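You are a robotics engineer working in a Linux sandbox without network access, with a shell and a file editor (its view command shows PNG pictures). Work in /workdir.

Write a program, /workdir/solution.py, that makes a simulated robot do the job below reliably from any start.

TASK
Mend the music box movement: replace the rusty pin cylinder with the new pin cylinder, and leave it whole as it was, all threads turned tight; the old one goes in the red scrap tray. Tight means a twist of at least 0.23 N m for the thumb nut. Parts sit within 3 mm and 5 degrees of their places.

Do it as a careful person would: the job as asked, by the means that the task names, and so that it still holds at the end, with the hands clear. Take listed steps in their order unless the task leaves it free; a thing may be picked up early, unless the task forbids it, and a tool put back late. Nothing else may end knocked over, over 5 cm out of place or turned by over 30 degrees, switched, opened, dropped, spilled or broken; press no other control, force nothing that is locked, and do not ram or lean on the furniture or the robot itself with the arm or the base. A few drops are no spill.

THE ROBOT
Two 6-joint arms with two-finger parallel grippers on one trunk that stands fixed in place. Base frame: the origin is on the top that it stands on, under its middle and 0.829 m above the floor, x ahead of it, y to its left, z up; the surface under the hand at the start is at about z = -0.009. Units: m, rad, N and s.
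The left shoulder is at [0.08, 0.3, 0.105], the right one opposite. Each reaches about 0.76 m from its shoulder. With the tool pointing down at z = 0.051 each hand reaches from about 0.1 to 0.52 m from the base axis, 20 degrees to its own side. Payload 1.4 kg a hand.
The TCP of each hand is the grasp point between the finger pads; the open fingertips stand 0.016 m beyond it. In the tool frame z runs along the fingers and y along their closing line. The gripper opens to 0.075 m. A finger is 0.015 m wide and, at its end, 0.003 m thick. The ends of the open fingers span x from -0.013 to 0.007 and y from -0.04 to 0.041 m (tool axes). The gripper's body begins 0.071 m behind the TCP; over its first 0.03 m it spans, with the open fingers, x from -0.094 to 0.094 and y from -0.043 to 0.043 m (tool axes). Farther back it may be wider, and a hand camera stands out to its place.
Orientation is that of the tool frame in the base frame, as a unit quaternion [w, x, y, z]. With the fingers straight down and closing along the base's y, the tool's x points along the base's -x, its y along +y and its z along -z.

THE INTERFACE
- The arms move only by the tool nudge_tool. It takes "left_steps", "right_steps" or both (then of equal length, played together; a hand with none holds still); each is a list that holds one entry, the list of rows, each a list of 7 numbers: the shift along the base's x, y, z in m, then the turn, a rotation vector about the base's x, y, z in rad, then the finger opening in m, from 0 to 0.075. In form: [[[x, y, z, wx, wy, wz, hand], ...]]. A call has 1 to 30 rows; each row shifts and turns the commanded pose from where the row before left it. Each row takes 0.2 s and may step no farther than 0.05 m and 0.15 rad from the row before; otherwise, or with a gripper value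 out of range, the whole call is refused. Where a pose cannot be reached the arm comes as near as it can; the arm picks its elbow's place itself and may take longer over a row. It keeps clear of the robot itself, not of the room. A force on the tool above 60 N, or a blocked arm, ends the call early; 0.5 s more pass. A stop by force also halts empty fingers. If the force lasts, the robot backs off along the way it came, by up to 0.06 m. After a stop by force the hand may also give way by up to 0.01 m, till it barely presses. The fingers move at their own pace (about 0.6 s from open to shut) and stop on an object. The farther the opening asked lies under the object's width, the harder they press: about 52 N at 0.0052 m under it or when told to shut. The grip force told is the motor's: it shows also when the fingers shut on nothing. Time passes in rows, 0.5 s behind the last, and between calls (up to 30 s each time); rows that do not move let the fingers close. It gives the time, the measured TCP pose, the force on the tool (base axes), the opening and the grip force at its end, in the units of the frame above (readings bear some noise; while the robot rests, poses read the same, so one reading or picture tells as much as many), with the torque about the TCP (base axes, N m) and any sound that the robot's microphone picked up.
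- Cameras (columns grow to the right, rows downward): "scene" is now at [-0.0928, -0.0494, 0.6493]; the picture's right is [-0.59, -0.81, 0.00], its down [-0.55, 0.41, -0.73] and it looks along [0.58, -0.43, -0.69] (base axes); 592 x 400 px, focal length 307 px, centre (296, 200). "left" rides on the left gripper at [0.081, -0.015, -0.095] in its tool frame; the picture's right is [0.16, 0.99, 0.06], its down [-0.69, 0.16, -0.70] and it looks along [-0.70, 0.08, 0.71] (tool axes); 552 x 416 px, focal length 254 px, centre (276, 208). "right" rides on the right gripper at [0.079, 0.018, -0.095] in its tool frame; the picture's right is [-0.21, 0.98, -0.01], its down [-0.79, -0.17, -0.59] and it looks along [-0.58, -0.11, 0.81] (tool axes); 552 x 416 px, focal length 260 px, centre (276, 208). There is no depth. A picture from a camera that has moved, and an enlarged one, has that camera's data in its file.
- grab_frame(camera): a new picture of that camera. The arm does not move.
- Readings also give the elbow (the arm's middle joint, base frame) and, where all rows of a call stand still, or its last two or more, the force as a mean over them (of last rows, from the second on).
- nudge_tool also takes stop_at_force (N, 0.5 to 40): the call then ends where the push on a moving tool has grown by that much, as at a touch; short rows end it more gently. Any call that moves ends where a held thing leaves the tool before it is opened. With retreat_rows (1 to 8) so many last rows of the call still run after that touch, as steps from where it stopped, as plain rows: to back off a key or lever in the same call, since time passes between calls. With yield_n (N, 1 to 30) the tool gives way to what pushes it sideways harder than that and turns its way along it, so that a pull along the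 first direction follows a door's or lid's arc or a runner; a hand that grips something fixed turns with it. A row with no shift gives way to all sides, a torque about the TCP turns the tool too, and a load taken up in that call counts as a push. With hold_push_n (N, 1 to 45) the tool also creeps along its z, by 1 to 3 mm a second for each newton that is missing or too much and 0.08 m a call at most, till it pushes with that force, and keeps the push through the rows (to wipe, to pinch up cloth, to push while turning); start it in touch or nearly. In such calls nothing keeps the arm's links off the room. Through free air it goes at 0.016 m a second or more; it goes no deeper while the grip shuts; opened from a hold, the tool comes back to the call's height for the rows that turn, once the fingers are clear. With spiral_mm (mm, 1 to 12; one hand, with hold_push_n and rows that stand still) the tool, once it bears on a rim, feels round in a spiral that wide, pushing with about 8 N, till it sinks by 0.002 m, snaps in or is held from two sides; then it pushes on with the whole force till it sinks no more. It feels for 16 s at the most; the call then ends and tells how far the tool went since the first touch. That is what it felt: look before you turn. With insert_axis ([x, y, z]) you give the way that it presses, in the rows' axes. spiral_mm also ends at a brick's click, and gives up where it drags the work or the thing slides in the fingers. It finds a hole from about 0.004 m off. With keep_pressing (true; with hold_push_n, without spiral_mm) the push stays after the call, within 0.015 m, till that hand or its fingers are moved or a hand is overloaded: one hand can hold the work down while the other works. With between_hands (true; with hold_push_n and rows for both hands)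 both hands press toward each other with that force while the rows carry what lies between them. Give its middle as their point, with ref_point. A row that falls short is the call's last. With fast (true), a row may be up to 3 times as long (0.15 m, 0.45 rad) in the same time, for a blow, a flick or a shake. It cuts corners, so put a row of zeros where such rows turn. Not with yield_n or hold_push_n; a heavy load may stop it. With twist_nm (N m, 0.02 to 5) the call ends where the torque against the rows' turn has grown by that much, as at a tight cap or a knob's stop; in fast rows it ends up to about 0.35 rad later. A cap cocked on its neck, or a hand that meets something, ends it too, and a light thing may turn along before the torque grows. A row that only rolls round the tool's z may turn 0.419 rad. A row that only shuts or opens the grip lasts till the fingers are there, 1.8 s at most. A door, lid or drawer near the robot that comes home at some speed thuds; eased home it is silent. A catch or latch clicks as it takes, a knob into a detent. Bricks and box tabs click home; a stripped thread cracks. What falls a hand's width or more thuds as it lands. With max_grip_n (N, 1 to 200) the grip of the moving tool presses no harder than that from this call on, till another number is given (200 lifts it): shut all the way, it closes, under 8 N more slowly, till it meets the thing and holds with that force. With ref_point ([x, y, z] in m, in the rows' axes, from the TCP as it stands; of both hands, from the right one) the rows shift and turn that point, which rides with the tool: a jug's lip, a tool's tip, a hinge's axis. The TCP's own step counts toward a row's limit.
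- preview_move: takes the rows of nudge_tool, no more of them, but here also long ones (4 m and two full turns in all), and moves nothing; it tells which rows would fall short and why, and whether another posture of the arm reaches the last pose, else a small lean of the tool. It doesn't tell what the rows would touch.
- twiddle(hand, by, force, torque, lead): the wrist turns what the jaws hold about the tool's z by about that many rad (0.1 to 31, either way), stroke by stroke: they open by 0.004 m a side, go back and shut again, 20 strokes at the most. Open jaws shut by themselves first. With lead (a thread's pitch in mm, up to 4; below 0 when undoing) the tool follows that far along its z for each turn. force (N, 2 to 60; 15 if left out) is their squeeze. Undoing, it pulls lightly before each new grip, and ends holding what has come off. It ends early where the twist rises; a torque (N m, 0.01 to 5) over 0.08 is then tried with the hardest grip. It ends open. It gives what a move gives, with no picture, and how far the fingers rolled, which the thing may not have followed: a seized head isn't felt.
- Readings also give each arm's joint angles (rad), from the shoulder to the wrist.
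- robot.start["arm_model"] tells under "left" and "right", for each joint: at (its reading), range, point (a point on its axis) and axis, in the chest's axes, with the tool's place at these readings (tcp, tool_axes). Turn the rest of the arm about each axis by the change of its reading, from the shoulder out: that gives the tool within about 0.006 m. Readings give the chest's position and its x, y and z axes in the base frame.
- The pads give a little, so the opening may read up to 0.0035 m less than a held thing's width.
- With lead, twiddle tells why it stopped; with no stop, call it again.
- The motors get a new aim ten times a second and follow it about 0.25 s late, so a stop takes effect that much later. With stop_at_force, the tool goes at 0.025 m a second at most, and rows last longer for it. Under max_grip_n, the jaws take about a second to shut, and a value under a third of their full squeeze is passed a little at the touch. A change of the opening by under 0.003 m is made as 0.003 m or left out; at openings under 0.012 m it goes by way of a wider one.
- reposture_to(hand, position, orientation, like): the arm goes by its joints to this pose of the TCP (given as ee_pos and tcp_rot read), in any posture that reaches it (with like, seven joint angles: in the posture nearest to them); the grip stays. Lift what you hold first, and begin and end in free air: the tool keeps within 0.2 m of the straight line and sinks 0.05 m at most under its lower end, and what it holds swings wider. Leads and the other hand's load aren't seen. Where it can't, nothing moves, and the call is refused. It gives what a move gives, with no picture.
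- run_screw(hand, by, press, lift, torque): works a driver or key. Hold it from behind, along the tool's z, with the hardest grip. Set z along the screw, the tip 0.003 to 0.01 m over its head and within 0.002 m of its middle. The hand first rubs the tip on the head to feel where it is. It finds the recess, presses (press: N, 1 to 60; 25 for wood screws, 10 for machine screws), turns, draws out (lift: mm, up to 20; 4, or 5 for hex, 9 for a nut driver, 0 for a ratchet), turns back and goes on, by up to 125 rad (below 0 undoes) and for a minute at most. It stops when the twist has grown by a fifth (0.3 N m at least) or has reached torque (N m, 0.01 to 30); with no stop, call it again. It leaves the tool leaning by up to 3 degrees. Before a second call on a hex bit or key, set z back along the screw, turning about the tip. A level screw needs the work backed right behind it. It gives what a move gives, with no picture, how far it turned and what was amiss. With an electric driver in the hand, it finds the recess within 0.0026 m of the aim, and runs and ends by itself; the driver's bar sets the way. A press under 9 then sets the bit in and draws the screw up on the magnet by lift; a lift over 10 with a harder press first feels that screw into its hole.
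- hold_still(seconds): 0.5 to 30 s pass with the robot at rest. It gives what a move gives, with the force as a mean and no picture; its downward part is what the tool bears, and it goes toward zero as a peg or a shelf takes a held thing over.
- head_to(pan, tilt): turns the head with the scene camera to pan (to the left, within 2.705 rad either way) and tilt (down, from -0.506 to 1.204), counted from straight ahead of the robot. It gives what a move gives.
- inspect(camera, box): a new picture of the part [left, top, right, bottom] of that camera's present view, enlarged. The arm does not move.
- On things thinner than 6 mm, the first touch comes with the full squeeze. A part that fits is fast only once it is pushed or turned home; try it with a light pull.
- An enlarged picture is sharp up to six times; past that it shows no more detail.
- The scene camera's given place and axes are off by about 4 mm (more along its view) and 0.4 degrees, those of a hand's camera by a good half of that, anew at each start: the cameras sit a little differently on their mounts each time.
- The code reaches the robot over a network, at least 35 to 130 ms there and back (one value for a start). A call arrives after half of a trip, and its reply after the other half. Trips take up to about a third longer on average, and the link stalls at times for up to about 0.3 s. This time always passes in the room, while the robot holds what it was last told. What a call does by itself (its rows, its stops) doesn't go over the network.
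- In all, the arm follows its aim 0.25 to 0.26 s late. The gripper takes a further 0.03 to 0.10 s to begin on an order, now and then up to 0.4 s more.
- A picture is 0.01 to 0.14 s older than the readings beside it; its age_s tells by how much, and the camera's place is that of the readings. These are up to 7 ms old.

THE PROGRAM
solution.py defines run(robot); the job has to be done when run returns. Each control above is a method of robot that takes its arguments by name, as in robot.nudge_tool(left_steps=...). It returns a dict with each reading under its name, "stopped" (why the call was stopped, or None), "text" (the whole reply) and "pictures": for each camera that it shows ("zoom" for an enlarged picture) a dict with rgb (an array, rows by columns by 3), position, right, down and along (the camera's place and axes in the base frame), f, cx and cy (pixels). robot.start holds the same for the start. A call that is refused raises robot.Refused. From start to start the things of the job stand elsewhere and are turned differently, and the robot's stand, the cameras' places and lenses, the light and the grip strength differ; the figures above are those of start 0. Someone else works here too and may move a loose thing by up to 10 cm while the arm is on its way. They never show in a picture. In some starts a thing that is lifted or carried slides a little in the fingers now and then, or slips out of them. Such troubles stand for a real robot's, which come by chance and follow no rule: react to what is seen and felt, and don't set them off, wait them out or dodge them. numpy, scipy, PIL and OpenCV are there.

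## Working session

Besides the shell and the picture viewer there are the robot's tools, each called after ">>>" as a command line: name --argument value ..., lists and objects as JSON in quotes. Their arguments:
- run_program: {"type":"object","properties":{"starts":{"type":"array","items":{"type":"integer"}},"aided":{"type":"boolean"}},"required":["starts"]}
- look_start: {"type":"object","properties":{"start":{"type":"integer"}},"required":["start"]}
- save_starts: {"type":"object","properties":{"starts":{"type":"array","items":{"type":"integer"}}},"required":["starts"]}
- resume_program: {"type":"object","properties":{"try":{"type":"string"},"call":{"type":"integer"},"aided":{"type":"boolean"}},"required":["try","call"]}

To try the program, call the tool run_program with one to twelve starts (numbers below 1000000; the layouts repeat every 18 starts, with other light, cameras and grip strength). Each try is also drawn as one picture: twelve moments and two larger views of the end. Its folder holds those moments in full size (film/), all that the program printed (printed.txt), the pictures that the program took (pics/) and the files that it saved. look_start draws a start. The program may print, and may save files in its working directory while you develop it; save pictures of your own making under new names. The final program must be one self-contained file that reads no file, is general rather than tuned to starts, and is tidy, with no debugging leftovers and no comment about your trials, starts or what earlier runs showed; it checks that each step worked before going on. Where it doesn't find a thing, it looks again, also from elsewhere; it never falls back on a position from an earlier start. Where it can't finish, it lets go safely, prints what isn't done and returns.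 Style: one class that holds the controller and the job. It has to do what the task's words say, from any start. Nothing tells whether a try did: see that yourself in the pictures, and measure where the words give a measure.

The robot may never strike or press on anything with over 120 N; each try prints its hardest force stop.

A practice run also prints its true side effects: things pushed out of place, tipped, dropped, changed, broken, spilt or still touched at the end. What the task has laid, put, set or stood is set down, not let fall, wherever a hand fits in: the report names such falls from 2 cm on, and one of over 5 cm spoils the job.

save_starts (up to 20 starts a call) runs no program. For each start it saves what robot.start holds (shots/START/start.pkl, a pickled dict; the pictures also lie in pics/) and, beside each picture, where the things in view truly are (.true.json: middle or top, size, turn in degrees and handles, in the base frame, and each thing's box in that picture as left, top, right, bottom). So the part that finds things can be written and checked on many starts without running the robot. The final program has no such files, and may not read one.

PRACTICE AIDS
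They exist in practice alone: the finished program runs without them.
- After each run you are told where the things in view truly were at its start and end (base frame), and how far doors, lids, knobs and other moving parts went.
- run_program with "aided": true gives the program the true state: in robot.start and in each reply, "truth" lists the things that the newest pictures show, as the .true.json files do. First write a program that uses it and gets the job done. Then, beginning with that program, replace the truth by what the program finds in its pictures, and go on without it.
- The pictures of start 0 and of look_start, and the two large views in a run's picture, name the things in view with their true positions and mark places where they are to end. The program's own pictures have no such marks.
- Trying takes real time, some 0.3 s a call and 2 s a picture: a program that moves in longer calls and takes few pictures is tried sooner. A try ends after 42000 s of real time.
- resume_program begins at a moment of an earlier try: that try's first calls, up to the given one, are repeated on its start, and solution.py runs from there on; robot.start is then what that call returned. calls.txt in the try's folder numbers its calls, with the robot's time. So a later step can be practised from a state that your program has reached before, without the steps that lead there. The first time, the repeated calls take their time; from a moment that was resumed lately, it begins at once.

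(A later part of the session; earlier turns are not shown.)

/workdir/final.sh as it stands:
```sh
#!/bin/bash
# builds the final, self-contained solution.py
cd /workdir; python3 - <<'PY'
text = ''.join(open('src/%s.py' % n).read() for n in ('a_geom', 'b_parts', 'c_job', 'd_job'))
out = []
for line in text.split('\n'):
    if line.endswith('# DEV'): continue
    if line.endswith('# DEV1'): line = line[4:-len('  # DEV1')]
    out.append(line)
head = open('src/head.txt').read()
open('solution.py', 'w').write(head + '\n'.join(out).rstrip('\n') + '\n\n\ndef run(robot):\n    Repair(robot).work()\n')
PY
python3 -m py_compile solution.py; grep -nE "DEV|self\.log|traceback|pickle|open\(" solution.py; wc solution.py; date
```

```bash
cd /workdir && ./fl 071 | cut -c1-420; rm -rf src_bak070; cp -r src src_bak071; ./final.sh; awk 'length>120{print FILENAME": "FNR": "length}' solution.py
```

```text
== 071_start25
 
overturn: GRIP 95 lean -40 head -41 D F118 t 89 T[241 -216 19] t90; GRIP 118 lean -1 head -28 D F138 t 179 T[252 -185 13] t180; 
again: GRIP 138 lean -40 head -22 GRIP 157 lean 18 head -46 BLOCKED F176 t 89 T[215 -204 19] t90; GRIP 176 lean -9 head 133 NW F202 t 0 T[220 -206 13] t0; GRIP 202 lean 0 head 30 
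overturn: GRIP 218 lean -40 head -12 D F241 t 90 T[232 -229 19] t90; GRIP 241 lean -1 head -25 D F261 t 179 T[235 -148 13] t180; 
again: GRIP 261 lean -40 head -28 GRIP 279 lean 0 head 135 NW F306 t 0 T[220 -203 13] t0; GRIP 306 lean 0 head 31 
== 071_start26
 
overturn: GRIP 90 lean -40 head 39 D F112 t 88 T[266 -109 16] t90; GRIP 112 lean 0 head 119 D F132 t 179 T[280 -116 10] t180; 
again: GRIP 132 lean -39 head -40 #146OOR GRIP 151 lean 9 head 13 #152OOR NW F179 t 0 T[270 -32 10] t0; GRIP 179 lean 0 head 52 
overturn: GRIP 195 lean -40 head 52 D F219 t 89 T[281 -160 16] t90; GRIP 219 lean -1 head -52 D F239 t 179 T[268 -56 10] t180; 
again: GRIP 239 lean -40 head -5 GRIP 256 lean 8 head 10 NW F284 t 0 T[275 -34 10] t0; GRIP 284 lean 0 head 51 
== 071_start31
 
overturn: GRIP 92 lean -40 head -68 D F114 t 90 T[221 -222 13] t90; GRIP 114 lean 1 head 106 D F133 t 179 T[220 -238 7] t180; 
again: GRIP 133 lean -30 head -21 GRIP 151 lean 10 head -50 NW F175 t 0 T[225 -304 7] t0; GRIP 175 lean 0 head -90 
overturn: GRIP 193 lean -40 head -68 D F216 t 90 T[244 -173 13] t90; GRIP 216 lean -1 head -24 D F236 t 179 T[243 -174 7] t180; 
again: GRIP 236 lean -40 head -35 GRIP 253 lean 19 head -97 NW F278 t 0 T[247 -139 7] t0; GRIP 278 lean 0 head 41 
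== 071_start33
 
overturn: GRIP 88 lean -40 head 52 D F110 t 89 T[270 -185 20] t90; GRIP 110 lean -1 head -37 the slipped out of the fingers F128 t 179 T[247 -102 14] t180; 
again: GRIP 128 lean -39 head -15 GRIP 145 lean 9 head 11 BLOCKED F164 t 89 T[233 -66 20] t90; GRIP 164 lean -30 head 10 GRIP 183 lean 8 head 56 NW F208 t 0 T[257 -62 14] t0; GRIP 208 lean 0 head 50 
overturn: GRIP 226 lean -40 head 52 D F248 t 90 T[284 -189 20] t90; GRIP 248 lean 1 head 150 D F269 t 179 T[255 -101 14] t180; 
again: GRIP 269 lean -39 head -23 GRIP 288 lean -20 head 12 NW F323 t 89 T[250 -63 20] t90; GRIP 323 lean 9 head 55 NW F348 t 0 T[248 -68 14] t0; GRIP 348 lean 0 head 51 
== 071_start36
 
overturn: GRIP 89 lean -40 head -59 D F111 t 90 T[228 -229 11] t90; GRIP 111 lean -1 head -44 D F132 t 179 T[238 -189 5] t180; 
again: GRIP 132 lean -40 head 0 GRIP 149 lean 0 head -2 NW F174 t 0 T[235 -264 5] t0; GRIP 174 lean 0 head 10 
overturn: GRIP 191 lean -40 head 1 #192OOR #194OOR #195OOR #196OOR #197OOR #198OOR #199OOR #201OOR #202OOR #203OOR #204OOR #205OOR #206OOR #207OOR BLOCKED F216 t 0 T[294 -291 5] t0; GRIP 216 lean -40 head -44 #228OOR #229OOR #230OOR #231OOR #232OOR #233OOR #234OOR D F246 t 90 T[213 -248 11] t90; GRIP 246 lean 1 head 146 D F269 t 179 T[235 -253 5] t180; 
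again: GRIP 269 lean -40 head -49 GRIP 286 lean 9 head 131 NW F315 t 0 T[217 -258 5] t0; GRIP 315 lean 0 head -53 
== 071_start43
 
overturn: GRIP 120 lean -40 head -43 D F142 t 90 T[250 -216 19] t90; GRIP 142 lean -1 head -29 D F163 t 179 T[253 -267 13] t180; 
again: GRIP 163 lean -30 head -1 #164OOR #166OOR #167OOR #168OOR #169OOR #170OOR #171OOR #174OOR #175OOR #176OOR #177OOR #178OOR #179OOR BLOCKED F188 t 179 T[253 -267 13] t180; GRIP 188 lean -30 head 35 #191OOR #192OOR #193OOR #194OOR GRIP 210 lean 9 head -44 NW F237 t 0 T[258 -286 13] t0; GRIP 237 lean 0 head 25 
overturn: GRIP 256 lean -40 head -43 D F279 t 90 T[256 -197 19] t90; GRIP 279 lean -1 head -24 D F300 t 179 T[260 -165 13] t180; 
again: GRIP 300 lean -40 head -11 GRIP 317 lean 8 head -1 BLOCKED F345 t 89 T[222 -104 19] t90; GRIP 345 lean -30 head -1 GRIP 363 lean -21 head 44 NW F391 t 89 T[246 -294 19] t90; GRIP 391 lean -20 head -44 NW F415 t 0 T[285 -320 13] t0; GRIP 415 lean 0 head 38 
 1736 10481 87679 solution.py
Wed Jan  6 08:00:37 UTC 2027
```

>>> run_program --starts '[163,164,165,166,167,168,169,170,171,172,173,174]'

```text
start 163: the program ran to its end; ended at 813 s after 427 calls; force stops 0; side effects: none; picture: runs/072_start163/film.png
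truly, at the start (base frame, m): bearing keeper middle [0.312, -0.234, 0.058], turned -112.0 degrees; thumb nut middle [0.327, -0.171, 0.059], turned -112.0 degrees; thumb nut middle [0.279, -0.29, 0.06], turned -162.0 degrees; rusty pin cylinder middle [0.303, -0.231, 0.044], turned -112.0 degrees; hot roller middle [0.391, 0.23, 0.023], turned 81.0 degrees; nail lamp middle [0.47, -0.329, 0.046], turned -99.0 degrees; cleaner start button middle [0.478, 0.308, 0.018], slid to -0.0 (shut 0.0, open 0.003); hair dryer switch middle [0.375, 0.175, 0.041], turned to -0.0 degrees (shut 0.0, open 50.0); music box movement middle [0.298, -0.229, 0.033], turned -112.0 degrees; ultrasonic cleaner lid middle [0.556, 0.346, 0.092], turned to -0.0 degrees (shut 0.0, open 100.0); hair dryer middle [0.353, 0.145, 0.029], turned -99.0 degrees; repair board middle [0.258, -0.326, 0.011], turned -99.0 degrees; ultrasonic cleaner middle [0.552, 0.347, 0.041], turned -99.0 degrees; wax heat dial middle [0.406, -0.106, 0.033], turned to 0.0 degrees (shut 0.0, open 140.0); nail lamp cord middle [0.6, -0.27, 0.074]; wax warmer middle [0.493, -0.12, 0.031], turned -99.0 degrees
truly, at the end (base frame, m): new pin cylinder middle [0.301, -0.233, 0.044], turned -112.0 degrees; bearing keeper middle [0.31, -0.237, 0.058], turned -112.0 degrees; thumb nut middle [0.325, -0.174, 0.059], turned 22.0 degrees; thumb nut middle [0.276, -0.293, 0.059], turned 114.0 degrees; hot roller middle [0.391, 0.23, 0.023], turned 81.0 degrees; cleaner start button middle [0.478, 0.308, 0.018], slid to -0.0 (shut 0.0, open 0.003); music box movement middle [0.296, -0.231, 0.033], turned -112.0 degrees; hair dryer switch middle [0.375, 0.175, 0.041], turned to -0.0 degrees (shut 0.0, open 50.0); repair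 board middle [0.258, -0.327, 0.011], turned -99.0 degrees; ultrasonic cleaner lid middle [0.556, 0.346, 0.092], turned to -0.0 degrees (shut 0.0, open 100.0); hair dryer middle [0.353, 0.145, 0.029], turned -99.0 degrees; ultrasonic cleaner middle [0.552, 0.347, 0.041], turned -99.0 degrees; nail lamp middle [0.47, -0.329, 0.046], turned -99.0 degrees; music box leaflet middle [0.389, 0.515, 0.126], turned -99.0 degrees; wax heat dial middle [0.406, -0.106, 0.033], turned to 0.0 degrees (shut 0.0, open 140.0); hair dryer cord middle [0.607, 0.238, 0.049]
truly, parts that move: cleaner start button slides from 0 (shut) to 3 (open) mm: -0 at the start, -0 to -0 on the way, -0 at the end; hair dryer switch turns from 0 (shut) to 50 (open) degrees: -0 at the start, -0 to -0 on the way, -0 at the end; ultrasonic cleaner lid turns from 0 (shut) to 100 (open) degrees: -0 at the start, -0 to -0 on the way, -0 at the end; wax heat dial turns from 0 (shut) to 140 (open) degrees: 0 at the start, 0 to 0 on the way, 0 at the end; roller heater lid turns from 0 (shut) to 95 (open) degrees: -0 at the start, -0 to -0 on the way, -0 at the end; curling wand switch turns from 0 (shut) to 50 (open) degrees: -0 at the start, -0 to -0 on the way, -0 at the end
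The rusty cylinder is in the tray, the new one and the keeper are in place, and the nuts are tight: 0.53 and 0.52 N m.

start 164: the program ran to its end; ended at 871 s after 477 calls; force stops 0; side effects: none; picture: runs/072_start164/film.png
truly, at the start (base frame, m): new pin cylinder middle [0.383, -0.37, 0.021], turned -86.0 degrees; bearing keeper middle [0.35, -0.187, 0.055], turned -99.0 degrees; thumb nut middle [0.351, -0.123, 0.056], turned -99.0 degrees; thumb nut middle [0.331, -0.248, 0.057], turned 146.0 degrees; rusty pin cylinder middle [0.341, -0.185, 0.042], turned -99.0 degrees; red scrap tray top [0.287, -0.375, 0.002], turned -86.0 degrees; hair dryer switch middle [0.323, 0.26, 0.038], turned to -0.0 degrees (shut 0.0, open 50.0); roller heater lid middle [0.498, 0.225, 0.092], turned to -0.0 degrees (shut 0.0, open 95.0); hot roller middle [0.326, 0.317, 0.021], turned 94.0 degrees; repair board middle [0.326, -0.254, 0.008], turned -86.0 degrees; cleaner start button middle [0.393, 0.413, 0.016], slid to -0.0 (shut 0.0, open 0.003); nail lamp button middle [0.557, -0.261, 0.1], slid to -0.0 (shut 0.0, open 0.003); roller heater middle [0.499, 0.226, 0.026], turned -86.0 degrees; hair dryer middle [0.309, 0.226, 0.027], turned -86.0 degrees; music box movement middle [0.335, -0.184, 0.03], turned -99.0 degrees; hair dryer cord middle [0.535, 0.375, 0.046]
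truly, at the end (base frame, m): new pin cylinder middle [0.341, -0.188, 0.042], turned -99.0 degrees; bearing keeper middle [0.35, -0.19, 0.055], turned -99.0 degrees; thumb nut middle [0.351, -0.126, 0.056], turned 144.0 degrees; thumb nut middle [0.33, -0.251, 0.056], turned 13.0 degrees; rusty pin cylinder middle [0.289, -0.376, 0.015], turned 95.0 degrees; red scrap tray top [0.287, -0.375, 0.002], turned -86.0 degrees; roller heater lid middle [0.498, 0.225, 0.092], turned to -0.0 degrees (shut 0.0, open 95.0); hot roller middle [0.326, 0.317, 0.021], turned 94.0 degrees; repair board middle [0.326, -0.255, 0.008], turned -86.0 degrees; red scrap tray middle [0.287, -0.375, 0.006], turned -86.0 degrees; cleaner start button middle [0.393, 0.413, 0.016], slid to -0.0 (shut 0.0, open 0.003); roller heater middle [0.499, 0.226, 0.026], turned -86.0 degrees; hair dryer middle [0.309, 0.226, 0.027], turned -86.0 degrees; music box movement middle [0.335, -0.187, 0.03], turned -99.0 degrees; hair dryer cord middle [0.535, 0.375, 0.046]; roller heater switch middle [0.434, 0.145, 0.019], turned to -0.0 degrees (shut 0.0, open 50.0)
truly, parts that move: hair dryer switch turns from 0 (shut) to 50 (open) degrees: -0 at the start, -0 to -0 on the way, -0 at the end; roller heater lid turns from 0 (shut) to 95 (open) degrees: -0 at the start, -0 to -0 on the way, -0 at the end; cleaner start button slides from 0 (shut) to 3 (open) mm: -0 at the start, -0 to -0 on the way, -0 at the end; nail lamp button slides from 0 (shut) to 3 (open) mm: -0 at the start, -0 to -0 on the way, -0 at the end; roller heater switch turns from 0 (shut) to 50 (open) degrees: -0 at the start, -0 to -0 on the way, -0 at the end; ultrasonic cleaner lid turns from 0 (shut) to 100 (open) degrees: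 -0 at the start, -0 to -0 on the way, -0 at the end; wax heat dial turns from 0 (shut) to 140 (open) degrees: 0 at the start, 0 to 0 on the way, 0 at the end; curling wand switch turns from 0 (shut) to 50 (open) degrees: -0 at the start, -0 to -0 on the way, -0 at the end
Trying again: the key side nut is not where it was.
The rusty cylinder is in the tray, the new one and the keeper are in place, and the nuts are tight: 0.49 and 0.60 N m.

start 165: the program ran to its end; ended at 856 s after 464 calls; force stops 0; side effects: none; picture: runs/072_start165/film.png
truly, at the start (base frame, m): new pin cylinder middle [0.395, -0.289, 0.03], turned -86.0 degrees; bearing keeper middle [0.383, -0.084, 0.065], turned -86.0 degrees; thumb nut middle [0.37, -0.02, 0.067], turned -105.0 degrees; thumb nut middle [0.379, -0.149, 0.067], turned 113.0 degrees; rusty pin cylinder middle [0.374, -0.084, 0.051], turned -86.0 degrees; red scrap tray top [0.298, -0.292, 0.011], turned -86.0 degrees; hair dryer switch middle [0.34, 0.344, 0.046], turned to -0.0 degrees (shut 0.0, open 50.0); roller heater lid middle [0.514, 0.308, 0.1], turned to -0.0 degrees (shut 0.0, open 95.0); roller heater switch middle [0.45, 0.229, 0.027], turned to -0.0 degrees (shut 0.0, open 50.0); hair dryer middle [0.325, 0.31, 0.035], turned -86.0 degrees; hot roller middle [0.343, 0.402, 0.029], turned 94.0 degrees; roller heater middle [0.515, 0.308, 0.034], turned -86.0 degrees; red scrap tray middle [0.298, -0.292, 0.015], turned -86.0 degrees; repair board middle [0.338, -0.17, 0.017], turned -86.0 degrees; curling wand switch middle [0.318, -0.452, 0.043], turned to -0.0 degrees (shut 0.0, open 50.0); curling wand cord middle [0.576, -0.351, 0.048]
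truly, at the end (base frame, m): new pin cylinder middle [0.372, -0.085, 0.051], turned -88.0 degrees; bearing keeper middle [0.382, -0.085, 0.065], turned -88.0 degrees; thumb nut middle [0.369, -0.021, 0.066], turned -121.0 degrees; thumb nut middle [0.374, -0.15, 0.066], turned 108.0 degrees; rusty pin cylinder middle [0.302, -0.29, 0.024], turned 95.0 degrees; red scrap tray top [0.297, -0.293, 0.011], turned -86.0 degrees; hair dryer switch middle [0.34, 0.344, 0.046], turned to -0.0 degrees (shut 0.0, open 50.0); roller heater lid middle [0.514, 0.308, 0.1], turned to -0.0 degrees (shut 0.0, open 95.0); roller heater switch middle [0.45, 0.229, 0.027], turned to -0.0 degrees (shut 0.0, open 50.0); hair dryer middle [0.325, 0.31, 0.035], turned -86.0 degrees; red scrap tray middle [0.297, -0.293, 0.015], turned -86.0 degrees; hot roller middle [0.343, 0.402, 0.029], turned 94.0 degrees; roller heater middle [0.515, 0.308, 0.034], turned -86.0 degrees; repair board middle [0.338, -0.171, 0.017], turned -86.0 degrees; curling wand switch middle [0.318, -0.452, 0.043], turned to -0.0 degrees (shut 0.0, open 50.0); cleaner start button middle [0.411, 0.497, 0.024], slid to -0.0 (shut 0.0, open 0.003)
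truly, parts that move: hair dryer switch turns from 0 (shut) to 50 (open) degrees: -0 at the start, -0 to -0 on the way, -0 at the end; roller heater lid turns from 0 (shut) to 95 (open) degrees: -0 at the start, -0 to -0 on the way, -0 at the end; roller heater switch turns from 0 (shut) to 50 (open) degrees: -0 at the start, -0 to -0 on the way, -0 at the end; curling wand switch turns from 0 (shut) to 50 (open) degrees: -0 at the start, -0 to -0 on the way, -0 at the end; wax heat dial turns from 0 (shut) to 140 (open) degrees: 0 at the start, 0 to 0 on the way, 0 at the end; cleaner start button slides from 0 (shut) to 3 (open) mm: -0 at the start, -0 to -0 on the way, -0 at the end; nail lamp button slides from 0 (shut) to 3 (open) mm: -0 at the start, -0 to -0 on the way, -0 at the end
The rusty cylinder is in the tray, the new one and the keeper are in place, and the nuts are tight: 0.48 and 0.49 N m.

start 166: the program ran to its end; ended at 957 s after 502 calls; force stops 0; side effects: none; picture: runs/072_start166/film.png
truly, at the start (base frame, m): new pin cylinder middle [0.395, -0.307, 0.025], turned -82.0 degrees; bearing keeper middle [0.369, -0.109, 0.058], turned -82.0 degrees; thumb nut middle [0.351, -0.048, 0.061], turned 93.0 degrees; thumb nut middle [0.369, -0.172, 0.059], turned -82.0 degrees; rusty pin cylinder middle [0.36, -0.11, 0.045], turned -82.0 degrees; red scrap tray top [0.301, -0.317, 0.006], turned -82.0 degrees; roller heater lid middle [0.471, 0.294, 0.096], turned to -0.0 degrees (shut 0.0, open 95.0); roller heater middle [0.472, 0.294, 0.03], turned -82.0 degrees; roller heater switch middle [0.413, 0.21, 0.023], turned to -0.0 degrees (shut 0.0, open 50.0); red scrap tray middle [0.301, -0.317, 0.01],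 turned -82.0 degrees; hot roller middle [0.294, 0.375, 0.025], turned 98.0 degrees; repair board middle [0.331, -0.196, 0.012], turned -82.0 degrees; hair dryer middle [0.282, 0.282, 0.03], turned -82.0 degrees; hair dryer cord middle [0.498, 0.446, 0.05]; curling wand cord middle [0.582, -0.358, 0.044]; cleaner start button middle [0.354, 0.474, 0.02], slid to -0.0 (shut 0.0, open 0.003)
truly, at the end (base frame, m): new pin cylinder middle [0.358, -0.112, 0.045], turned -83.0 degrees; bearing keeper middle [0.368, -0.111, 0.058], turned -83.0 degrees; thumb nut middle [0.351, -0.049, 0.059], turned 147.0 degrees; thumb nut middle [0.365, -0.174, 0.059], turned 17.0 degrees; rusty pin cylinder middle [0.301, -0.316, 0.018], turned 99.0 degrees; red scrap tray top [0.3, -0.318, 0.006], turned -82.0 degrees; roller heater lid middle [0.471, 0.294, 0.096], turned to -0.0 degrees (shut 0.0, open 95.0); roller heater middle [0.472, 0.294, 0.03], turned -82.0 degrees; roller heater switch middle [0.413, 0.21, 0.023], turned to -0.0 degrees (shut 0.0, open 50.0); red scrap tray middle [0.3, -0.318, 0.01], turned -82.0 degrees; hot roller middle [0.294, 0.375, 0.025], turned 98.0 degrees; repair board middle [0.33, -0.196, 0.012], turned -82.0 degrees; hair dryer middle [0.282, 0.282, 0.03], turned -82.0 degrees; hair dryer cord middle [0.498, 0.446, 0.05]; curling wand switch middle [0.332, -0.479, 0.039], turned to -0.0 degrees (shut 0.0, open 50.0); cleaner start button middle [0.354, 0.474, 0.02], slid to -0.0 (shut 0.0, open 0.003)
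truly, parts that move: roller heater lid turns from 0 (shut) to 95 (open) degrees: -0 at the start, -0 to -0 on the way, -0 at the end; roller heater switch turns from 0 (shut) to 50 (open) degrees: -0 at the start, -0 to -0 on the way, -0 at the end; cleaner start button slides from 0 (shut) to 3 (open) mm: -0 at the start, -0 to -0 on the way, -0 at the end; wax heat dial turns from 0 (shut) to 140 (open) degrees: 0 at the start, 0 to 0 on the way, 0 at the end; curling wand switch turns from 0 (shut) to 50 (open) degrees: -0 at the start, -0 to -0 on the way, -0 at the end
The rusty cylinder is in the tray, the new one and the keeper are in place, and the nuts are tight: 0.56 and 0.47 N m.

start 167: the program ran to its end; ended at 979 s after 516 calls; force stops 0; side effects: none; picture: runs/072_start167/film.png
truly, at the start (base frame, m): new pin cylinder middle [0.366, -0.299, 0.025], turned -92.0 degrees; bearing keeper middle [0.388, -0.102, 0.06], turned -89.0 degrees; thumb nut middle [0.378, -0.038, 0.062], turned -40.0 degrees; thumb nut middle [0.38, -0.166, 0.06], turned -89.0 degrees; rusty pin cylinder middle [0.379, -0.102, 0.046], turned -89.0 degrees; red scrap tray top [0.269, -0.292, 0.006], turned -92.0 degrees; hair dryer switch middle [0.381, 0.335, 0.042], turned to -0.0 degrees (shut 0.0, open 50.0); hair dryer middle [0.362, 0.303, 0.03], turned -92.0 degrees; hot roller middle [0.39, 0.392, 0.024], turned 88.0 degrees; roller heater lid middle [0.55, 0.28, 0.096], turned to -0.0 degrees (shut 0.0, open 95.0); roller heater switch middle [0.478, 0.208, 0.022], turned to -0.0 degrees (shut 0.0, open 50.0); red scrap tray middle [0.269, -0.292, 0.01], turned -92.0 degrees; nail lamp button middle [0.552, -0.21, 0.103],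 slid to -0.0 (shut 0.0, open 0.003); curling wand cord middle [0.54, -0.381, 0.043]; repair board middle [0.323, -0.176, 0.012], turned -92.0 degrees; roller heater middle [0.551, 0.28, 0.029], turned -92.0 degrees
truly, at the end (base frame, m): new pin cylinder middle [0.378, -0.103, 0.046], turned -88.0 degrees; bearing keeper middle [0.388, -0.104, 0.059], turned -89.0 degrees; thumb nut middle [0.377, -0.04, 0.06], turned -116.0 degrees; thumb nut middle [0.379, -0.168, 0.06], turned -168.0 degrees; rusty pin cylinder middle [0.271, -0.295, 0.019], turned -93.0 degrees; red scrap tray top [0.269, -0.293, 0.006], turned -92.0 degrees; hair dryer switch middle [0.381, 0.335, 0.042], turned to -0.0 degrees (shut 0.0, open 50.0); hair dryer middle [0.362, 0.303, 0.03], turned -92.0 degrees; hot roller middle [0.39, 0.392, 0.024], turned 88.0 degrees; red scrap tray middle [0.269, -0.293, 0.01], turned -92.0 degrees; roller heater lid middle [0.55, 0.28, 0.096], turned to -0.0 degrees (shut 0.0, open 95.0); roller heater switch middle [0.478, 0.208, 0.022], turned to -0.0 degrees (shut 0.0, open 50.0); repair board middle [0.323, -0.176, 0.012], turned -92.0 degrees; roller heater middle [0.551, 0.28, 0.029], turned -92.0 degrees; curling wand switch middle [0.272, -0.454, 0.039], turned to -0.0 degrees (shut 0.0, open 50.0); cleaner start button middle [0.468, 0.479, 0.019], slid to -0.0 (shut 0.0, open 0.003)
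truly, parts that move: hair dryer switch turns from 0 (shut) to 50 (open) degrees: -0 at the start, -0 to -0 on the way, -0 at the end; roller heater lid turns from 0 (shut) to 95 (open) degrees: -0 at the start, -0 to -0 on the way, -0 at the end; roller heater switch turns from 0 (shut) to 50 (open) degrees: -0 at the start, -0 to -0 on the way, -0 at the end; nail lamp button slides from 0 (shut) to 3 (open) mm: -0 at the start, -0 to -0 on the way, -0 at the end; wax heat dial turns from 0 (shut) to 140 (open) degrees: 0 at the start, 0 to 0 on the way, 0 at the end; cleaner start button slides from 0 (shut) to 3 (open) mm: -0 at the start, -0 to -0 on the way, -0 at the end; curling wand switch turns from 0 (shut) to 50 (open) degrees: -0 at the start, -0 to -0 on the way, -0 at the end
The rusty cylinder is in the tray, the new one and the keeper are in place, and the nuts are tight: 0.48 and 0.52 N m.

start 168: the program ran to its end; ended at 882 s after 467 calls; force stops 0; side effects: none; picture: runs/072_start168/film.png
truly, at the start (base frame, m): new pin cylinder middle [0.306, -0.371, 0.024], turned -101.0 degrees; bearing keeper middle [0.357, -0.177, 0.056], turned -97.0 degrees; thumb nut middle [0.356, -0.115, 0.058], turned 25.0 degrees; thumb nut middle [0.341, -0.236, 0.058], turned -151.0 degrees; rusty pin cylinder middle [0.349, -0.176, 0.043], turned -97.0 degrees; red scrap tray top [0.216, -0.351, 0.006], turned -101.0 degrees; hair dryer switch middle [0.417, 0.248, 0.042], turned to -0.0 degrees (shut 0.0, open 50.0); hair dryer middle [0.394, 0.219, 0.03], turned -101.0 degrees; nail lamp button middle [0.504, -0.317, 0.103], slid to -0.0 (shut 0.0, open 0.003); hot roller middle [0.435, 0.302, 0.024], turned 79.0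 degrees; nail lamp middle [0.495, -0.259, 0.047], turned -101.0 degrees; music box movement middle [0.344, -0.175, 0.032], turned -97.0 degrees; repair board middle [0.283, -0.249, 0.011], turned -101.0 degrees; roller heater switch middle [0.494, 0.108, 0.022], turned to -0.0 degrees (shut 0.0, open 50.0); roller heater lid middle [0.577, 0.168, 0.096], turned to -0.0 degrees (shut 0.0, open 95.0); toothbrush charger middle [0.485, -0.441, 0.011], turned -101.0 degrees
truly, at the end (base frame, m): new pin cylinder middle [0.349, -0.179, 0.043], turned -101.0 degrees; bearing keeper middle [0.358, -0.181, 0.056], turned -101.0 degrees; thumb nut middle [0.361, -0.119, 0.057], turned 44.0 degrees; thumb nut middle [0.338, -0.239, 0.057], turned -92.0 degrees; rusty pin cylinder middle [0.221, -0.348, 0.018], turned 80.0 degrees; red scrap tray top [0.216, -0.351, 0.006], turned -101.0 degrees; hair dryer switch middle [0.417, 0.248, 0.042], turned to -0.0 degrees (shut 0.0, open 50.0); hair dryer middle [0.394, 0.219, 0.03], turned -101.0 degrees; hot roller middle [0.435, 0.302, 0.024], turned 79.0 degrees; repair board middle [0.283, -0.249, 0.011], turned -101.0 degrees; music box movement middle [0.344, -0.178, 0.032], turned -101.0 degrees; red scrap tray middle [0.216, -0.351, 0.009], turned -101.0 degrees; roller heater switch middle [0.494, 0.108, 0.022], turned to -0.0 degrees (shut 0.0, open 50.0); nail lamp button middle [0.504, -0.317, 0.103], slid to -0.0 (shut 0.0, open 0.003); roller heater lid middle [0.577, 0.168, 0.096], turned to -0.0 degrees (shut 0.0, open 95.0); nail lamp middle [0.495, -0.259, 0.047], turned -101.0 degrees
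truly, parts that move: hair dryer switch turns from 0 (shut) to 50 (open) degrees: -0 at the start, -0 to -0 on the way, -0 at the end; nail lamp button slides from 0 (shut) to 3 (open) mm: -0 at the start, -0 to -0 on the way, -0 at the end; roller heater switch turns from 0 (shut) to 50 (open) degrees: -0 at the start, -0 to -0 on the way, -0 at the end; roller heater lid turns from 0 (shut) to 95 (open) degrees: -0 at the start, -0 to -0 on the way, -0 at the end; wax heat dial turns from 0 (shut) to 140 (open) degrees: 0 at the start, 0 to 0 on the way, 0 at the end; cleaner start button slides from 0 (shut) to 3 (open) mm: -0 at the start, -0 to -0 on the way, -0 at the end; curling wand switch turns from 0 (shut) to 50 (open) degrees: -0 at the start, -0 to -0 on the way, -0 at the end
The rusty cylinder is in the tray, the new one and the keeper are in place, and the nuts are tight: 0.54 and 0.66 N m.

start 169: the program ran to its end; ended at 951 s after 536 calls; force stops 0; side effects: none; picture: runs/072_start169/film.png
truly, at the start (base frame, m): new pin cylinder middle [0.335, -0.4, 0.03], turned -92.0 degrees; bearing keeper middle [0.343, -0.2, 0.064], turned -92.0 degrees; thumb nut middle [0.336, -0.137, 0.065], turned -171.0 degrees; thumb nut middle [0.333, -0.263, 0.065], turned -92.0 degrees; rusty pin cylinder middle [0.334, -0.2, 0.05], turned -92.0 degrees; hot roller middle [0.363, 0.298, 0.03], turned 106.0 degrees; hair dryer switch middle [0.344, 0.232, 0.047], turned to -0.0 degrees (shut 0.0, open 50.0); nail lamp button middle [0.52, -0.311, 0.108], slid to -0.0 (shut 0.0, open 0.003); cleaner start button middle [0.429, 0.376, 0.025], slid to -0.0 (shut 0.0, open 0.003); nail lamp middle [0.502, -0.256, 0.052],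 turned -92.0 degrees; music box movement middle [0.329, -0.2, 0.039], turned -92.0 degrees; hair dryer middle [0.325, 0.199, 0.035], turned -92.0 degrees; repair board middle [0.291, -0.28, 0.017], turned -92.0 degrees; roller heater lid middle [0.514, 0.179, 0.101], turned to -0.0 degrees (shut 0.0, open 95.0); ultrasonic cleaner lid middle [0.502, 0.424, 0.099], turned to -0.0 degrees (shut 0.0, open 100.0); hair dryer cord middle [0.566, 0.324, 0.055]
truly, at the end (base frame, m): new pin cylinder middle [0.332, -0.202, 0.05], turned -92.0 degrees; bearing keeper middle [0.342, -0.203, 0.064], turned -92.0 degrees; thumb nut middle [0.335, -0.139, 0.065], turned 62.0 degrees; thumb nut middle [0.33, -0.265, 0.065], turned 178.0 degrees; rusty pin cylinder middle [0.242, -0.394, 0.023], turned 90.0 degrees; red scrap tray top [0.239, -0.395, 0.011], turned -92.0 degrees; hot roller middle [0.363, 0.298, 0.03], turned 106.0 degrees; hair dryer switch middle [0.344, 0.232, 0.047], turned to -0.0 degrees (shut 0.0, open 50.0); cleaner start button middle [0.429, 0.376, 0.025], slid to -0.0 (shut 0.0, open 0.003); repair board middle [0.29, -0.281, 0.017], turned -92.0 degrees; music box movement middle [0.327, -0.202, 0.039], turned -92.0 degrees; hair dryer middle [0.325, 0.199, 0.035], turned -92.0 degrees; roller heater lid middle [0.514, 0.179, 0.101], turned to -0.0 degrees (shut 0.0, open 95.0); ultrasonic cleaner lid middle [0.502, 0.424, 0.099], turned to -0.0 degrees (shut 0.0, open 100.0); red scrap tray middle [0.239, -0.395, 0.015], turned -92.0 degrees; hair dryer cord middle [0.566, 0.324, 0.055]
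truly, parts that move: hair dryer switch turns from 0 (shut) to 50 (open) degrees: -0 at the start, -0 to -0 on the way, -0 at the end; nail lamp button slides from 0 (shut) to 3 (open) mm: -0 at the start, -0 to -0 on the way, -0 at the end; cleaner start button slides from 0 (shut) to 3 (open) mm: -0 at the start, -0 to -0 on the way, -0 at the end; roller heater lid turns from 0 (shut) to 95 (open) degrees: -0 at the start, -0 to -0 on the way, -0 at the end; ultrasonic cleaner lid turns from 0 (shut) to 100 (open) degrees: -0 at the start, -0 to -0 on the way, -0 at the end; wax heat dial turns from 0 (shut) to 140 (open) degrees: 0 at the start, 0 to 0 on the way, 0 at the end; curling wand switch turns from 0 (shut) to 50 (open) degrees: -0 at the start, -0 to -0 on the way, -0 at the end
The rusty cylinder is in the tray, the new one and the keeper are in place, and the nuts are tight: 0.50 and 0.51 N m.

start 170: the program ran to its end; ended at 1010 s after 503 calls; force stops 0; side effects: none; picture: runs/072_start170/film.png
truly, at the start (base frame, m): new pin cylinder middle [0.423, -0.278, 0.027], turned -76.0 degrees; bearing keeper middle [0.387, -0.098, 0.061], turned -77.0 degrees; thumb nut middle [0.364, -0.039, 0.064], turned 22.0 degrees; thumb nut middle [0.392, -0.162, 0.064], turned -101.0 degrees; rusty pin cylinder middle [0.378, -0.1, 0.047], turned -77.0 degrees; red scrap tray top [0.33, -0.299, 0.008], turned -76.0 degrees; roller heater lid middle [0.437, 0.328, 0.098], turned to -0.0 degrees (shut 0.0, open 95.0); roller heater switch middle [0.388, 0.238, 0.025], turned to -0.0 degrees (shut 0.0, open 50.0); roller heater middle [0.438, 0.328, 0.032], turned -76.0 degrees; red scrap tray middle [0.33, -0.299, 0.012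], turned -76.0 degrees; repair board middle [0.348, -0.174, 0.014], turned -76.0 degrees; curling wand switch middle [0.377, -0.455, 0.041], turned to -0.0 degrees (shut 0.0, open 50.0); roller heater cord middle [0.533, 0.429, 0.078]; hot roller middle [0.252, 0.39, 0.027], turned 104.0 degrees; hair dryer middle [0.25, 0.296, 0.032], turned -76.0 degrees; hair dryer cord middle [0.448, 0.481, 0.052]
truly, at the end (base frame, m): new pin cylinder middle [0.376, -0.103, 0.047], turned -81.0 degrees; bearing keeper middle [0.386, -0.102, 0.061], turned -81.0 degrees; thumb nut middle [0.367, -0.041, 0.062], turned -130.0 degrees; thumb nut middle [0.386, -0.166, 0.062], turned -9.0 degrees; rusty pin cylinder middle [0.331, -0.297, 0.021], turned 105.0 degrees; red scrap tray top [0.329, -0.299, 0.008], turned -76.0 degrees; roller heater lid middle [0.437, 0.328, 0.098], turned to -0.0 degrees (shut 0.0, open 95.0); roller heater switch middle [0.388, 0.238, 0.025], turned to -0.0 degrees (shut 0.0, open 50.0); roller heater middle [0.438, 0.328, 0.032], turned -76.0 degrees; red scrap tray middle [0.329, -0.299, 0.012], turned -76.0 degrees; hair dryer switch middle [0.259, 0.333, 0.044], turned to -0.0 degrees (shut 0.0, open 50.0); repair board middle [0.347, -0.174, 0.014], turned -76.0 degrees; roller heater cord middle [0.533, 0.429, 0.078]; curling wand switch middle [0.377, -0.455, 0.041], turned to -0.0 degrees (shut 0.0, open 50.0); hot roller middle [0.252, 0.39, 0.027], turned 104.0 degrees; hair dryer middle [0.25, 0.296, 0.032], turned -76.0 degrees
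truly, parts that move: roller heater lid turns from 0 (shut) to 95 (open) degrees: -0 at the start, -0 to -0 on the way, -0 at the end; roller heater switch turns from 0 (shut) to 50 (open) degrees: -0 at the start, -0 to -0 on the way, -0 at the end; curling wand switch turns from 0 (shut) to 50 (open) degrees: -0 at the start, -0 to -0 on the way, -0 at the end; hair dryer switch turns from 0 (shut) to 50 (open) degrees: -0 at the start, -0 to -0 on the way, -0 at the end; nail lamp button slides from 0 (shut) to 3 (open) mm: -0 at the start, -0 to -0 on the way, -0 at the end; wax heat dial turns from 0 (shut) to 140 (open) degrees: 0 at the start, 0 to 0 on the way, 0 at the end
The rusty cylinder is in the tray, the new one and the keeper are in place, and the nuts are tight: 0.53 and 0.53 N m.

start 171: the program ran to its end; ended at 971 s after 478 calls; force stops 0; side effects: none; picture: runs/072_start171/film.png
truly, at the start (base frame, m): new pin cylinder middle [0.381, -0.374, 0.026], turned -86.0 degrees; bearing keeper middle [0.369, -0.173, 0.06], turned -86.0 degrees; thumb nut middle [0.356, -0.111, 0.063], turned -55.0 degrees; thumb nut middle [0.364, -0.237, 0.062], turned 139.0 degrees; rusty pin cylinder middle [0.36, -0.174, 0.046], turned -86.0 degrees; red scrap tray top [0.285, -0.378, 0.007], turned -86.0 degrees; hair dryer switch middle [0.326, 0.256, 0.043], turned to -0.0 degrees (shut 0.0, open 50.0); hot roller middle [0.33, 0.314, 0.025], turned 94.0 degrees; roller heater lid middle [0.501, 0.22, 0.097], turned to -0.0 degrees (shut 0.0, open 95.0); repair board middle [0.324, -0.258, 0.013], turned -86.0 degrees; cleaner start button middle [0.397, 0.409, 0.02], slid to -0.0 (shut 0.0, open 0.003); hair dryer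 middle [0.312, 0.222, 0.031], turned -86.0 degrees; nail lamp button middle [0.556, -0.267, 0.104], slid to -0.0 (shut 0.0, open 0.003); roller heater middle [0.502, 0.22, 0.03], turned -86.0 degrees; music box movement middle [0.355, -0.174, 0.034], turned -86.0 degrees; hair dryer cord middle [0.539, 0.369, 0.051]
truly, at the end (base frame, m): new pin cylinder middle [0.36, -0.177, 0.046], turned -87.0 degrees; bearing keeper middle [0.37, -0.177, 0.06], turned -87.0 degrees; thumb nut middle [0.356, -0.114, 0.061], turned 22.0 degrees; thumb nut middle [0.363, -0.24, 0.061], turned 54.0 degrees; rusty pin cylinder middle [0.287, -0.379, 0.02], turned 95.0 degrees; red scrap tray top [0.284, -0.379, 0.007], turned -86.0 degrees; hair dryer switch middle [0.326, 0.256, 0.043], turned to -0.0 degrees (shut 0.0, open 50.0); hot roller middle [0.33, 0.314, 0.025], turned 94.0 degrees; roller heater lid middle [0.501, 0.22, 0.097], turned to -0.0 degrees (shut 0.0, open 95.0); repair board middle [0.324, -0.259, 0.013], turned -86.0 degrees; cleaner start button middle [0.397, 0.409, 0.02], slid to -0.0 (shut 0.0, open 0.003); hair dryer middle [0.312, 0.222, 0.031], turned -86.0 degrees; roller heater middle [0.502, 0.22, 0.03], turned -86.0 degrees; red scrap tray middle [0.284, -0.379, 0.011], turned -86.0 degrees; music box movement middle [0.355, -0.177, 0.034], turned -87.0 degrees; hair dryer cord middle [0.539, 0.369, 0.051]
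truly, parts that move: hair dryer switch turns from 0 (shut) to 50 (open) degrees: -0 at the start, -0 to -0 on the way, -0 at the end; roller heater lid turns from 0 (shut) to 95 (open) degrees: -0 at the start, -0 to -0 on the way, -0 at the end; cleaner start button slides from 0 (shut) to 3 (open) mm: -0 at the start, -0 to -0 on the way, -0 at the end; nail lamp button slides from 0 (shut) to 3 (open) mm: -0 at the start, -0 to -0 on the way, -0 at the end; ultrasonic cleaner lid turns from 0 (shut) to 100 (open) degrees: -0 at the start, -0 to -0 on the way, -0 at the end; wax heat dial turns from 0 (shut) to 140 (open) degrees: 0 at the start, 0 to 0 on the way, 0 at the end; roller heater switch turns from 0 (shut) to 50 (open) degrees: -0 at the start, -0 to -0 on the way, -0 at the end; curling wand switch turns from 0 (shut) to 50 (open) degrees: -0 at the start, -0 to -0 on the way, -0 at the end
The rusty cylinder is in the tray, the new one and the keeper are in place, and the nuts are tight: 0.47 and 0.48 N m.

start 172: the program ran to its end; ended at 924 s after 495 calls; force stops 0; side effects: none; picture: runs/072_start172/film.png
truly, at the start (base frame, m): new pin cylinder middle [0.391, -0.331, 0.03], turned -83.0 degrees; bearing keeper middle [0.377, -0.137, 0.065], turned -77.0 degrees; thumb nut middle [0.354, -0.076, 0.068], turned 161.0 degrees; thumb nut middle [0.382, -0.203, 0.066], turned -77.0 degrees; rusty pin cylinder middle [0.368, -0.139, 0.051], turned -77.0 degrees; red scrap tray top [0.292, -0.341, 0.011], turned -83.0 degrees; roller heater lid middle [0.473, 0.273, 0.1], turned to -0.0 degrees (shut 0.0, open 95.0); roller heater middle [0.474, 0.273, 0.034], turned -83.0 degrees; roller heater switch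 middle [0.414, 0.19, 0.027], turned to -0.0 degrees (shut 0.0, open 50.0); hot roller middle [0.297, 0.356, 0.029], turned 97.0 degrees; repair board middle [0.326, -0.215, 0.016], turned -83.0 degrees; red scrap tray middle [0.292, -0.341, 0.015], turned -83.0 degrees; hair dryer middle [0.284, 0.264, 0.034], turned -83.0 degrees; hair dryer cord middle [0.502, 0.424, 0.054]; music box movement middle [0.363, -0.141, 0.039], turned -77.0 degrees; cleaner start button middle [0.358, 0.455, 0.024], slid to -0.0 (shut 0.0, open 0.003)
truly, at the end (base frame, m): new pin cylinder middle [0.366, -0.142, 0.051], turned -79.0 degrees; bearing keeper middle [0.375, -0.14, 0.065], turned -78.0 degrees; thumb nut middle [0.354, -0.078, 0.066], turned -85.0 degrees; thumb nut middle [0.379, -0.207, 0.066], turned 25.0 degrees; rusty pin cylinder middle [0.294, -0.341, 0.024], turned 98.0 degrees; red scrap tray top [0.292, -0.342, 0.011], turned -83.0 degrees; roller heater lid middle [0.473, 0.273, 0.1], turned to -0.0 degrees (shut 0.0, open 95.0); roller heater middle [0.474, 0.273, 0.034], turned -83.0 degrees; red scrap tray middle [0.292, -0.342, 0.015], turned -83.0 degrees; roller heater switch middle [0.414, 0.19, 0.027], turned to -0.0 degrees (shut 0.0, open 50.0); hot roller middle [0.297, 0.356, 0.029], turned 97.0 degrees; repair board middle [0.325, -0.216, 0.016], turned -83.0 degrees; hair dryer middle [0.284, 0.264, 0.034], turned -83.0 degrees; hair dryer cord middle [0.502, 0.424, 0.054]; cleaner start button middle [0.358, 0.455, 0.024], slid to -0.0 (shut 0.0, open 0.003); music box movement middle [0.361, -0.144, 0.039], turned -79.0 degrees
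truly, parts that move: roller heater lid turns from 0 (shut) to 95 (open) degrees: -0 at the start, -0 to -0 on the way, -0 at the end; roller heater switch turns from 0 (shut) to 50 (open) degrees: -0 at the start, -0 to -0 on the way, -0 at the end; cleaner start button slides from 0 (shut) to 3 (open) mm: -0 at the start, -0 to -0 on the way, -0 at the end; wax heat dial turns from 0 (shut) to 140 (open) degrees: 0 at the start, 0 to 0 on the way, 0 at the end; curling wand switch turns from 0 (shut) to 50 (open) degrees: -0 at the start, -0 to -0 on the way, -0 at the end; hair dryer switch turns from 0 (shut) to 50 (open) degrees: -0 at the start, -0 to -0 on the way, -0 at the end
Trying again: the far side nut is not where it was.
The rusty cylinder is in the tray, the new one and the keeper are in place, and the nuts are tight: 0.47 and 0.50 N m.

start 173: the program ran to its end; ended at 1019 s after 514 calls; force stops 0; side effects: none; picture: runs/072_start173/film.png
truly, at the start (base frame, m): new pin cylinder middle [0.389, -0.274, 0.014], turned -176.0 degrees; bearing keeper middle [0.381, -0.091, 0.057], turned -95.0 degrees; thumb nut middle [0.378, -0.029, 0.059], turned 129.0 degrees; thumb nut middle [0.366, -0.151, 0.058], turned -95.0 degrees; rusty pin cylinder middle [0.372, -0.09, 0.044], turned -95.0 degrees; red scrap tray top [0.277, -0.292, 0.007], turned -91.0 degrees; hair dryer switch middle [0.368, 0.333, 0.043], turned to -0.0 degrees (shut 0.0, open 50.0); hair dryer middle [0.35, 0.3, 0.031], turned -91.0 degrees; hot roller middle [0.376, 0.39, 0.025], turned 89.0 degrees; roller heater lid middle [0.539, 0.283, 0.097], turned to -0.0 degrees (shut 0.0, open 95.0); roller heater switch middle [0.468, 0.209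, 0.023], turned to -0.0 degrees (shut 0.0, open 50.0); red scrap tray middle [0.277, -0.292, 0.011], turned -91.0 degrees; roller heater middle [0.54, 0.283, 0.03], turned -91.0 degrees; nail lamp button middle [0.554, -0.207, 0.104], slid to -0.0 (shut 0.0, open 0.003); repair board middle [0.324, -0.18, 0.012], turned -91.0 degrees; curling wand cord middle [0.547, -0.379, 0.044]
truly, at the end (base frame, m): new pin cylinder middle [0.372, -0.089, 0.044], turned -97.0 degrees; bearing keeper middle [0.381, -0.091, 0.057], turned -96.0 degrees; thumb nut middle [0.379, -0.029, 0.058], turned 34.0 degrees; thumb nut middle [0.364, -0.15, 0.058], turned -93.0 degrees; rusty pin cylinder middle [0.279, -0.294, 0.019], turned -91.0 degrees; red scrap tray top [0.276, -0.292, 0.007], turned -91.0 degrees; hair dryer switch middle [0.368, 0.333, 0.043], turned to -0.0 degrees (shut 0.0, open 50.0); hair dryer middle [0.35, 0.3, 0.031], turned -91.0 degrees; hot roller middle [0.376, 0.39, 0.025], turned 89.0 degrees; roller heater lid middle [0.539, 0.283, 0.097], turned to -0.0 degrees (shut 0.0, open 95.0); red scrap tray middle [0.276, -0.292, 0.011], turned -91.0 degrees; roller heater switch middle [0.468, 0.209, 0.023], turned to -0.0 degrees (shut 0.0, open 50.0); roller heater middle [0.54, 0.283, 0.03], turned -91.0 degrees; repair board middle [0.324, -0.179, 0.012], turned -91.0 degrees; curling wand switch middle [0.281, -0.459, 0.04], turned to -0.0 degrees (shut 0.0, open 50.0); cleaner start button middle [0.451, 0.479, 0.02], slid to -0.0 (shut 0.0, open 0.003)
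truly, parts that move: hair dryer switch turns from 0 (shut) to 50 (open) degrees: -0 at the start, -0 to -0 on the way, -0 at the end; roller heater lid turns from 0 (shut) to 95 (open) degrees: -0 at the start, -0 to -0 on the way, -0 at the end; roller heater switch turns from 0 (shut) to 50 (open) degrees: -0 at the start, -0 to -0 on the way, -0 at the end; nail lamp button slides from 0 (shut) to 3 (open) mm: -0 at the start, -0 to -0 on the way, -0 at the end; wax heat dial turns from 0 (shut) to 140 (open) degrees: 0 at the start, 0 to 0 on the way, 0 at the end; cleaner start button slides from 0 (shut) to 3 (open) mm: -0 at the start, -0 to -0 on the way, -0 at the end; curling wand switch turns from 0 (shut) to 50 (open) degrees: -0 at the start, -0 to -0 on the way, -0 at the end
Trying again: the new cylinder is not where it was.
The rusty cylinder is in the tray, the new one and the keeper are in place, and the nuts are tight: 0.52 and 0.51 N m.

start 174: the program ran to its end; ended at 1107 s after 616 calls; force stops 0; side effects: none; picture: runs/072_start174/film.png
truly, at the start (base frame, m): new pin cylinder middle [0.343, -0.371, 0.029], turned -95.0 degrees; bearing keeper middle [0.375, -0.146, 0.063], turned -99.0 degrees; thumb nut middle [0.376, -0.082, 0.064], turned -99.0 degrees; thumb nut middle [0.357, -0.207, 0.065], turned -14.0 degrees; rusty pin cylinder middle [0.366, -0.145, 0.049], turned -99.0 degrees; red scrap tray top [0.247, -0.359, 0.009], turned -95.0 degrees; hair dryer switch middle [0.389, 0.261, 0.045], turned to -0.0 degrees (shut 0.0, open 50.0); hot roller middle [0.402, 0.317, 0.028], turned 85.0 degrees; hair dryer middle [0.369, 0.23, 0.034], turned -95.0 degrees; nail lamp button middle [0.533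, -0.292, 0.107], slid to -0.0 (shut 0.0, open 0.003); repair board middle [0.306, -0.246, 0.015], turned -95.0 degrees; nail lamp middle [0.518, -0.235, 0.05], turned -95.0 degrees; roller heater lid middle [0.556, 0.198, 0.099], turned to -0.0 degrees (shut 0.0, open 95.0); music box movement middle [0.361, -0.144, 0.037], turned -99.0 degrees; red scrap tray middle [0.247, -0.359, 0.013], turned -95.0 degrees; roller heater switch middle [0.48, 0.129, 0.026], turned to -0.0 degrees (shut 0.0, open 50.0)
truly, at the end (base frame, m): new pin cylinder middle [0.364, -0.145, 0.049], turned -100.0 degrees; bearing keeper middle [0.373, -0.147, 0.063], turned -100.0 degrees; thumb nut middle [0.375, -0.083, 0.064], turned -114.0 degrees; thumb nut middle [0.353, -0.208, 0.064], turned 3.0 degrees; rusty pin cylinder middle [0.249, -0.356, 0.022], turned 85.0 degrees; red scrap tray top [0.246, -0.359, 0.009], turned -95.0 degrees; hair dryer switch middle [0.389, 0.261, 0.045], turned to -0.0 degrees (shut 0.0, open 50.0); hot roller middle [0.402, 0.317, 0.028], turned 85.0 degrees; hair dryer middle [0.369, 0.23, 0.034], turned -95.0 degrees; repair board middle [0.305, -0.247, 0.015], turned -95.0 degrees; red scrap tray middle [0.246, -0.359, 0.013], turned -95.0 degrees; roller heater lid middle [0.556, 0.198, 0.099], turned to -0.0 degrees (shut 0.0, open 95.0); roller heater switch middle [0.48, 0.129, 0.026], turned to -0.0 degrees (shut 0.0, open 50.0); music box movement middle [0.359, -0.144, 0.037], turned -100.0 degrees; roller heater middle [0.557, 0.198, 0.033], turned -95.0 degrees; nail lamp button middle [0.533, -0.292, 0.107], slid to -0.0 (shut 0.0, open 0.003)
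truly, parts that move: hair dryer switch turns from 0 (shut) to 50 (open) degrees: -0 at the start, -0 to -0 on the way, -0 at the end; nail lamp button slides from 0 (shut) to 3 (open) mm: -0 at the start, -0 to -0 on the way, -0 at the end; roller heater lid turns from 0 (shut) to 95 (open) degrees: -0 at the start, -0 to -0 on the way, -0 at the end; roller heater switch turns from 0 (shut) to 50 (open) degrees: -0 at the start, -0 to -0 on the way, -0 at the end; wax heat dial turns from 0 (shut) to 140 (open) degrees: 0 at the start, 0 to 0 on the way, 0 at the end; ultrasonic cleaner lid turns from 0 (shut) to 100 (open) degrees: -0 at the start, -0 to -0 on the way, -0 at the end; curling wand switch turns from 0 (shut) to 50 (open) degrees: -0 at the start, -0 to -0 on the way, -0 at the end
The rusty cylinder is in the tray, the new one and the keeper are in place, and the nuts are tight: 0.45 and 0.46 N m.
```

```bash
cd /workdir && cp solution.py solution_072.py && cat tools/zs.py; ls runs/072_start163/pics | grep png | tail -8; for s in 164 172 173; do echo "== $s"; cat runs/072_start$s/printed.txt; grep -niE "slip|left the|thud|fell|leaves" runs/072_start$s/calls.txt | cut -c1-200 | head; done; head -c 700 runs/072_start164/calls.txt; for s in $(seq 163 174); do echo -n "$s: "; grep -ciE "slip|thud|fell" runs/072_start$s/calls.txt; done
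```

```text
import sys, cv2, numpy as np, glob
run, cols, sc = sys.argv[1], int(sys.argv[2]), float(sys.argv[3])
ims=[]
for a in sys.argv[4:]:
    f=glob.glob('/workdir/runs/%s/pics/%03d_*.png'%(run,int(a)))[0]
    im=cv2.resize(cv2.imread(f),(int(552*sc),int(416*sc)),interpolation=cv2.INTER_AREA); cv2.putText(im,a,(4,16),0,.6,(0,255,255),2); ims.append(im)
while len(ims)%cols: ims.append(0*ims[0])
cv2.imwrite('/workdir/pics/a.png',np.vstack([np.hstack(ims[i:i+cols]) for i in range(0,len(ims),cols)]))
450_zoom.png
459_zoom.png
460_zoom.png
462_zoom.png
469_zoom.png
472_zoom.png
473_zoom.png
476_zoom.png
== 164
Trying again: the key side nut is not where it was.
The rusty cylinder is in the tray, the new one and the keeper are in place, and the nuts are tight: 0.49 and 0.60 N m.
== 172
Trying again: the far side nut is not where it was.
The rusty cylinder is in the tray, the new one and the keeper are in place, and the nuts are tight: 0.47 and 0.50 N m.
== 173
Trying again: the new cylinder is not where it was.
The rusty cylinder is in the tray, the new one and the keeper are in place, and the nuts are tight: 0.52 and 0.51 N m.
1 1.4 s head_to
2 2.5 s hold_still
3 2.5 s grab_frame
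4 2.6 s inspect
5 3.4 s inspect
6 4.7 s head_to
7 5.8 s hold_still
8 5.9 s grab_frame
9 6.0 s inspect
10 8.7 s nudge_tool
11 8.8 s inspect
12 10.0 s nudge_tool
13 10.1 s inspect
14 13.2 s nudge_tool
15 13.2 s inspect
16 15.6 s nudge_tool
17 15.7 s inspect
18 20.6 s nudge_tool
19 20.7 s inspect
20 22.7 s nudge_tool
21 24.9 s nudge_tool
22 26.7 s nudge_tool
23 27.7 s nudge_tool
24 27.8 s inspect
25 31.1 s nudge_tool
26 31.1 s inspect
27 32.8 s nudge_tool
28 35.4 s nudge_tool
29 41.0 s nudge_tool
30 41.1 s inspect
31 42.9 s nudge_tool
32 46.5 s nudge_tool
33 52.1 s nudge_tool
34 52.1 s inspect
35 54.0 s nudge_tool
36 57.1 s nudge_tool
37 62.163: 0
164: 0
165: 0
166: 0
167: 0
168: 0
169: 0
170: 0
171: 0
172: 0
173: 0
174: 0
```

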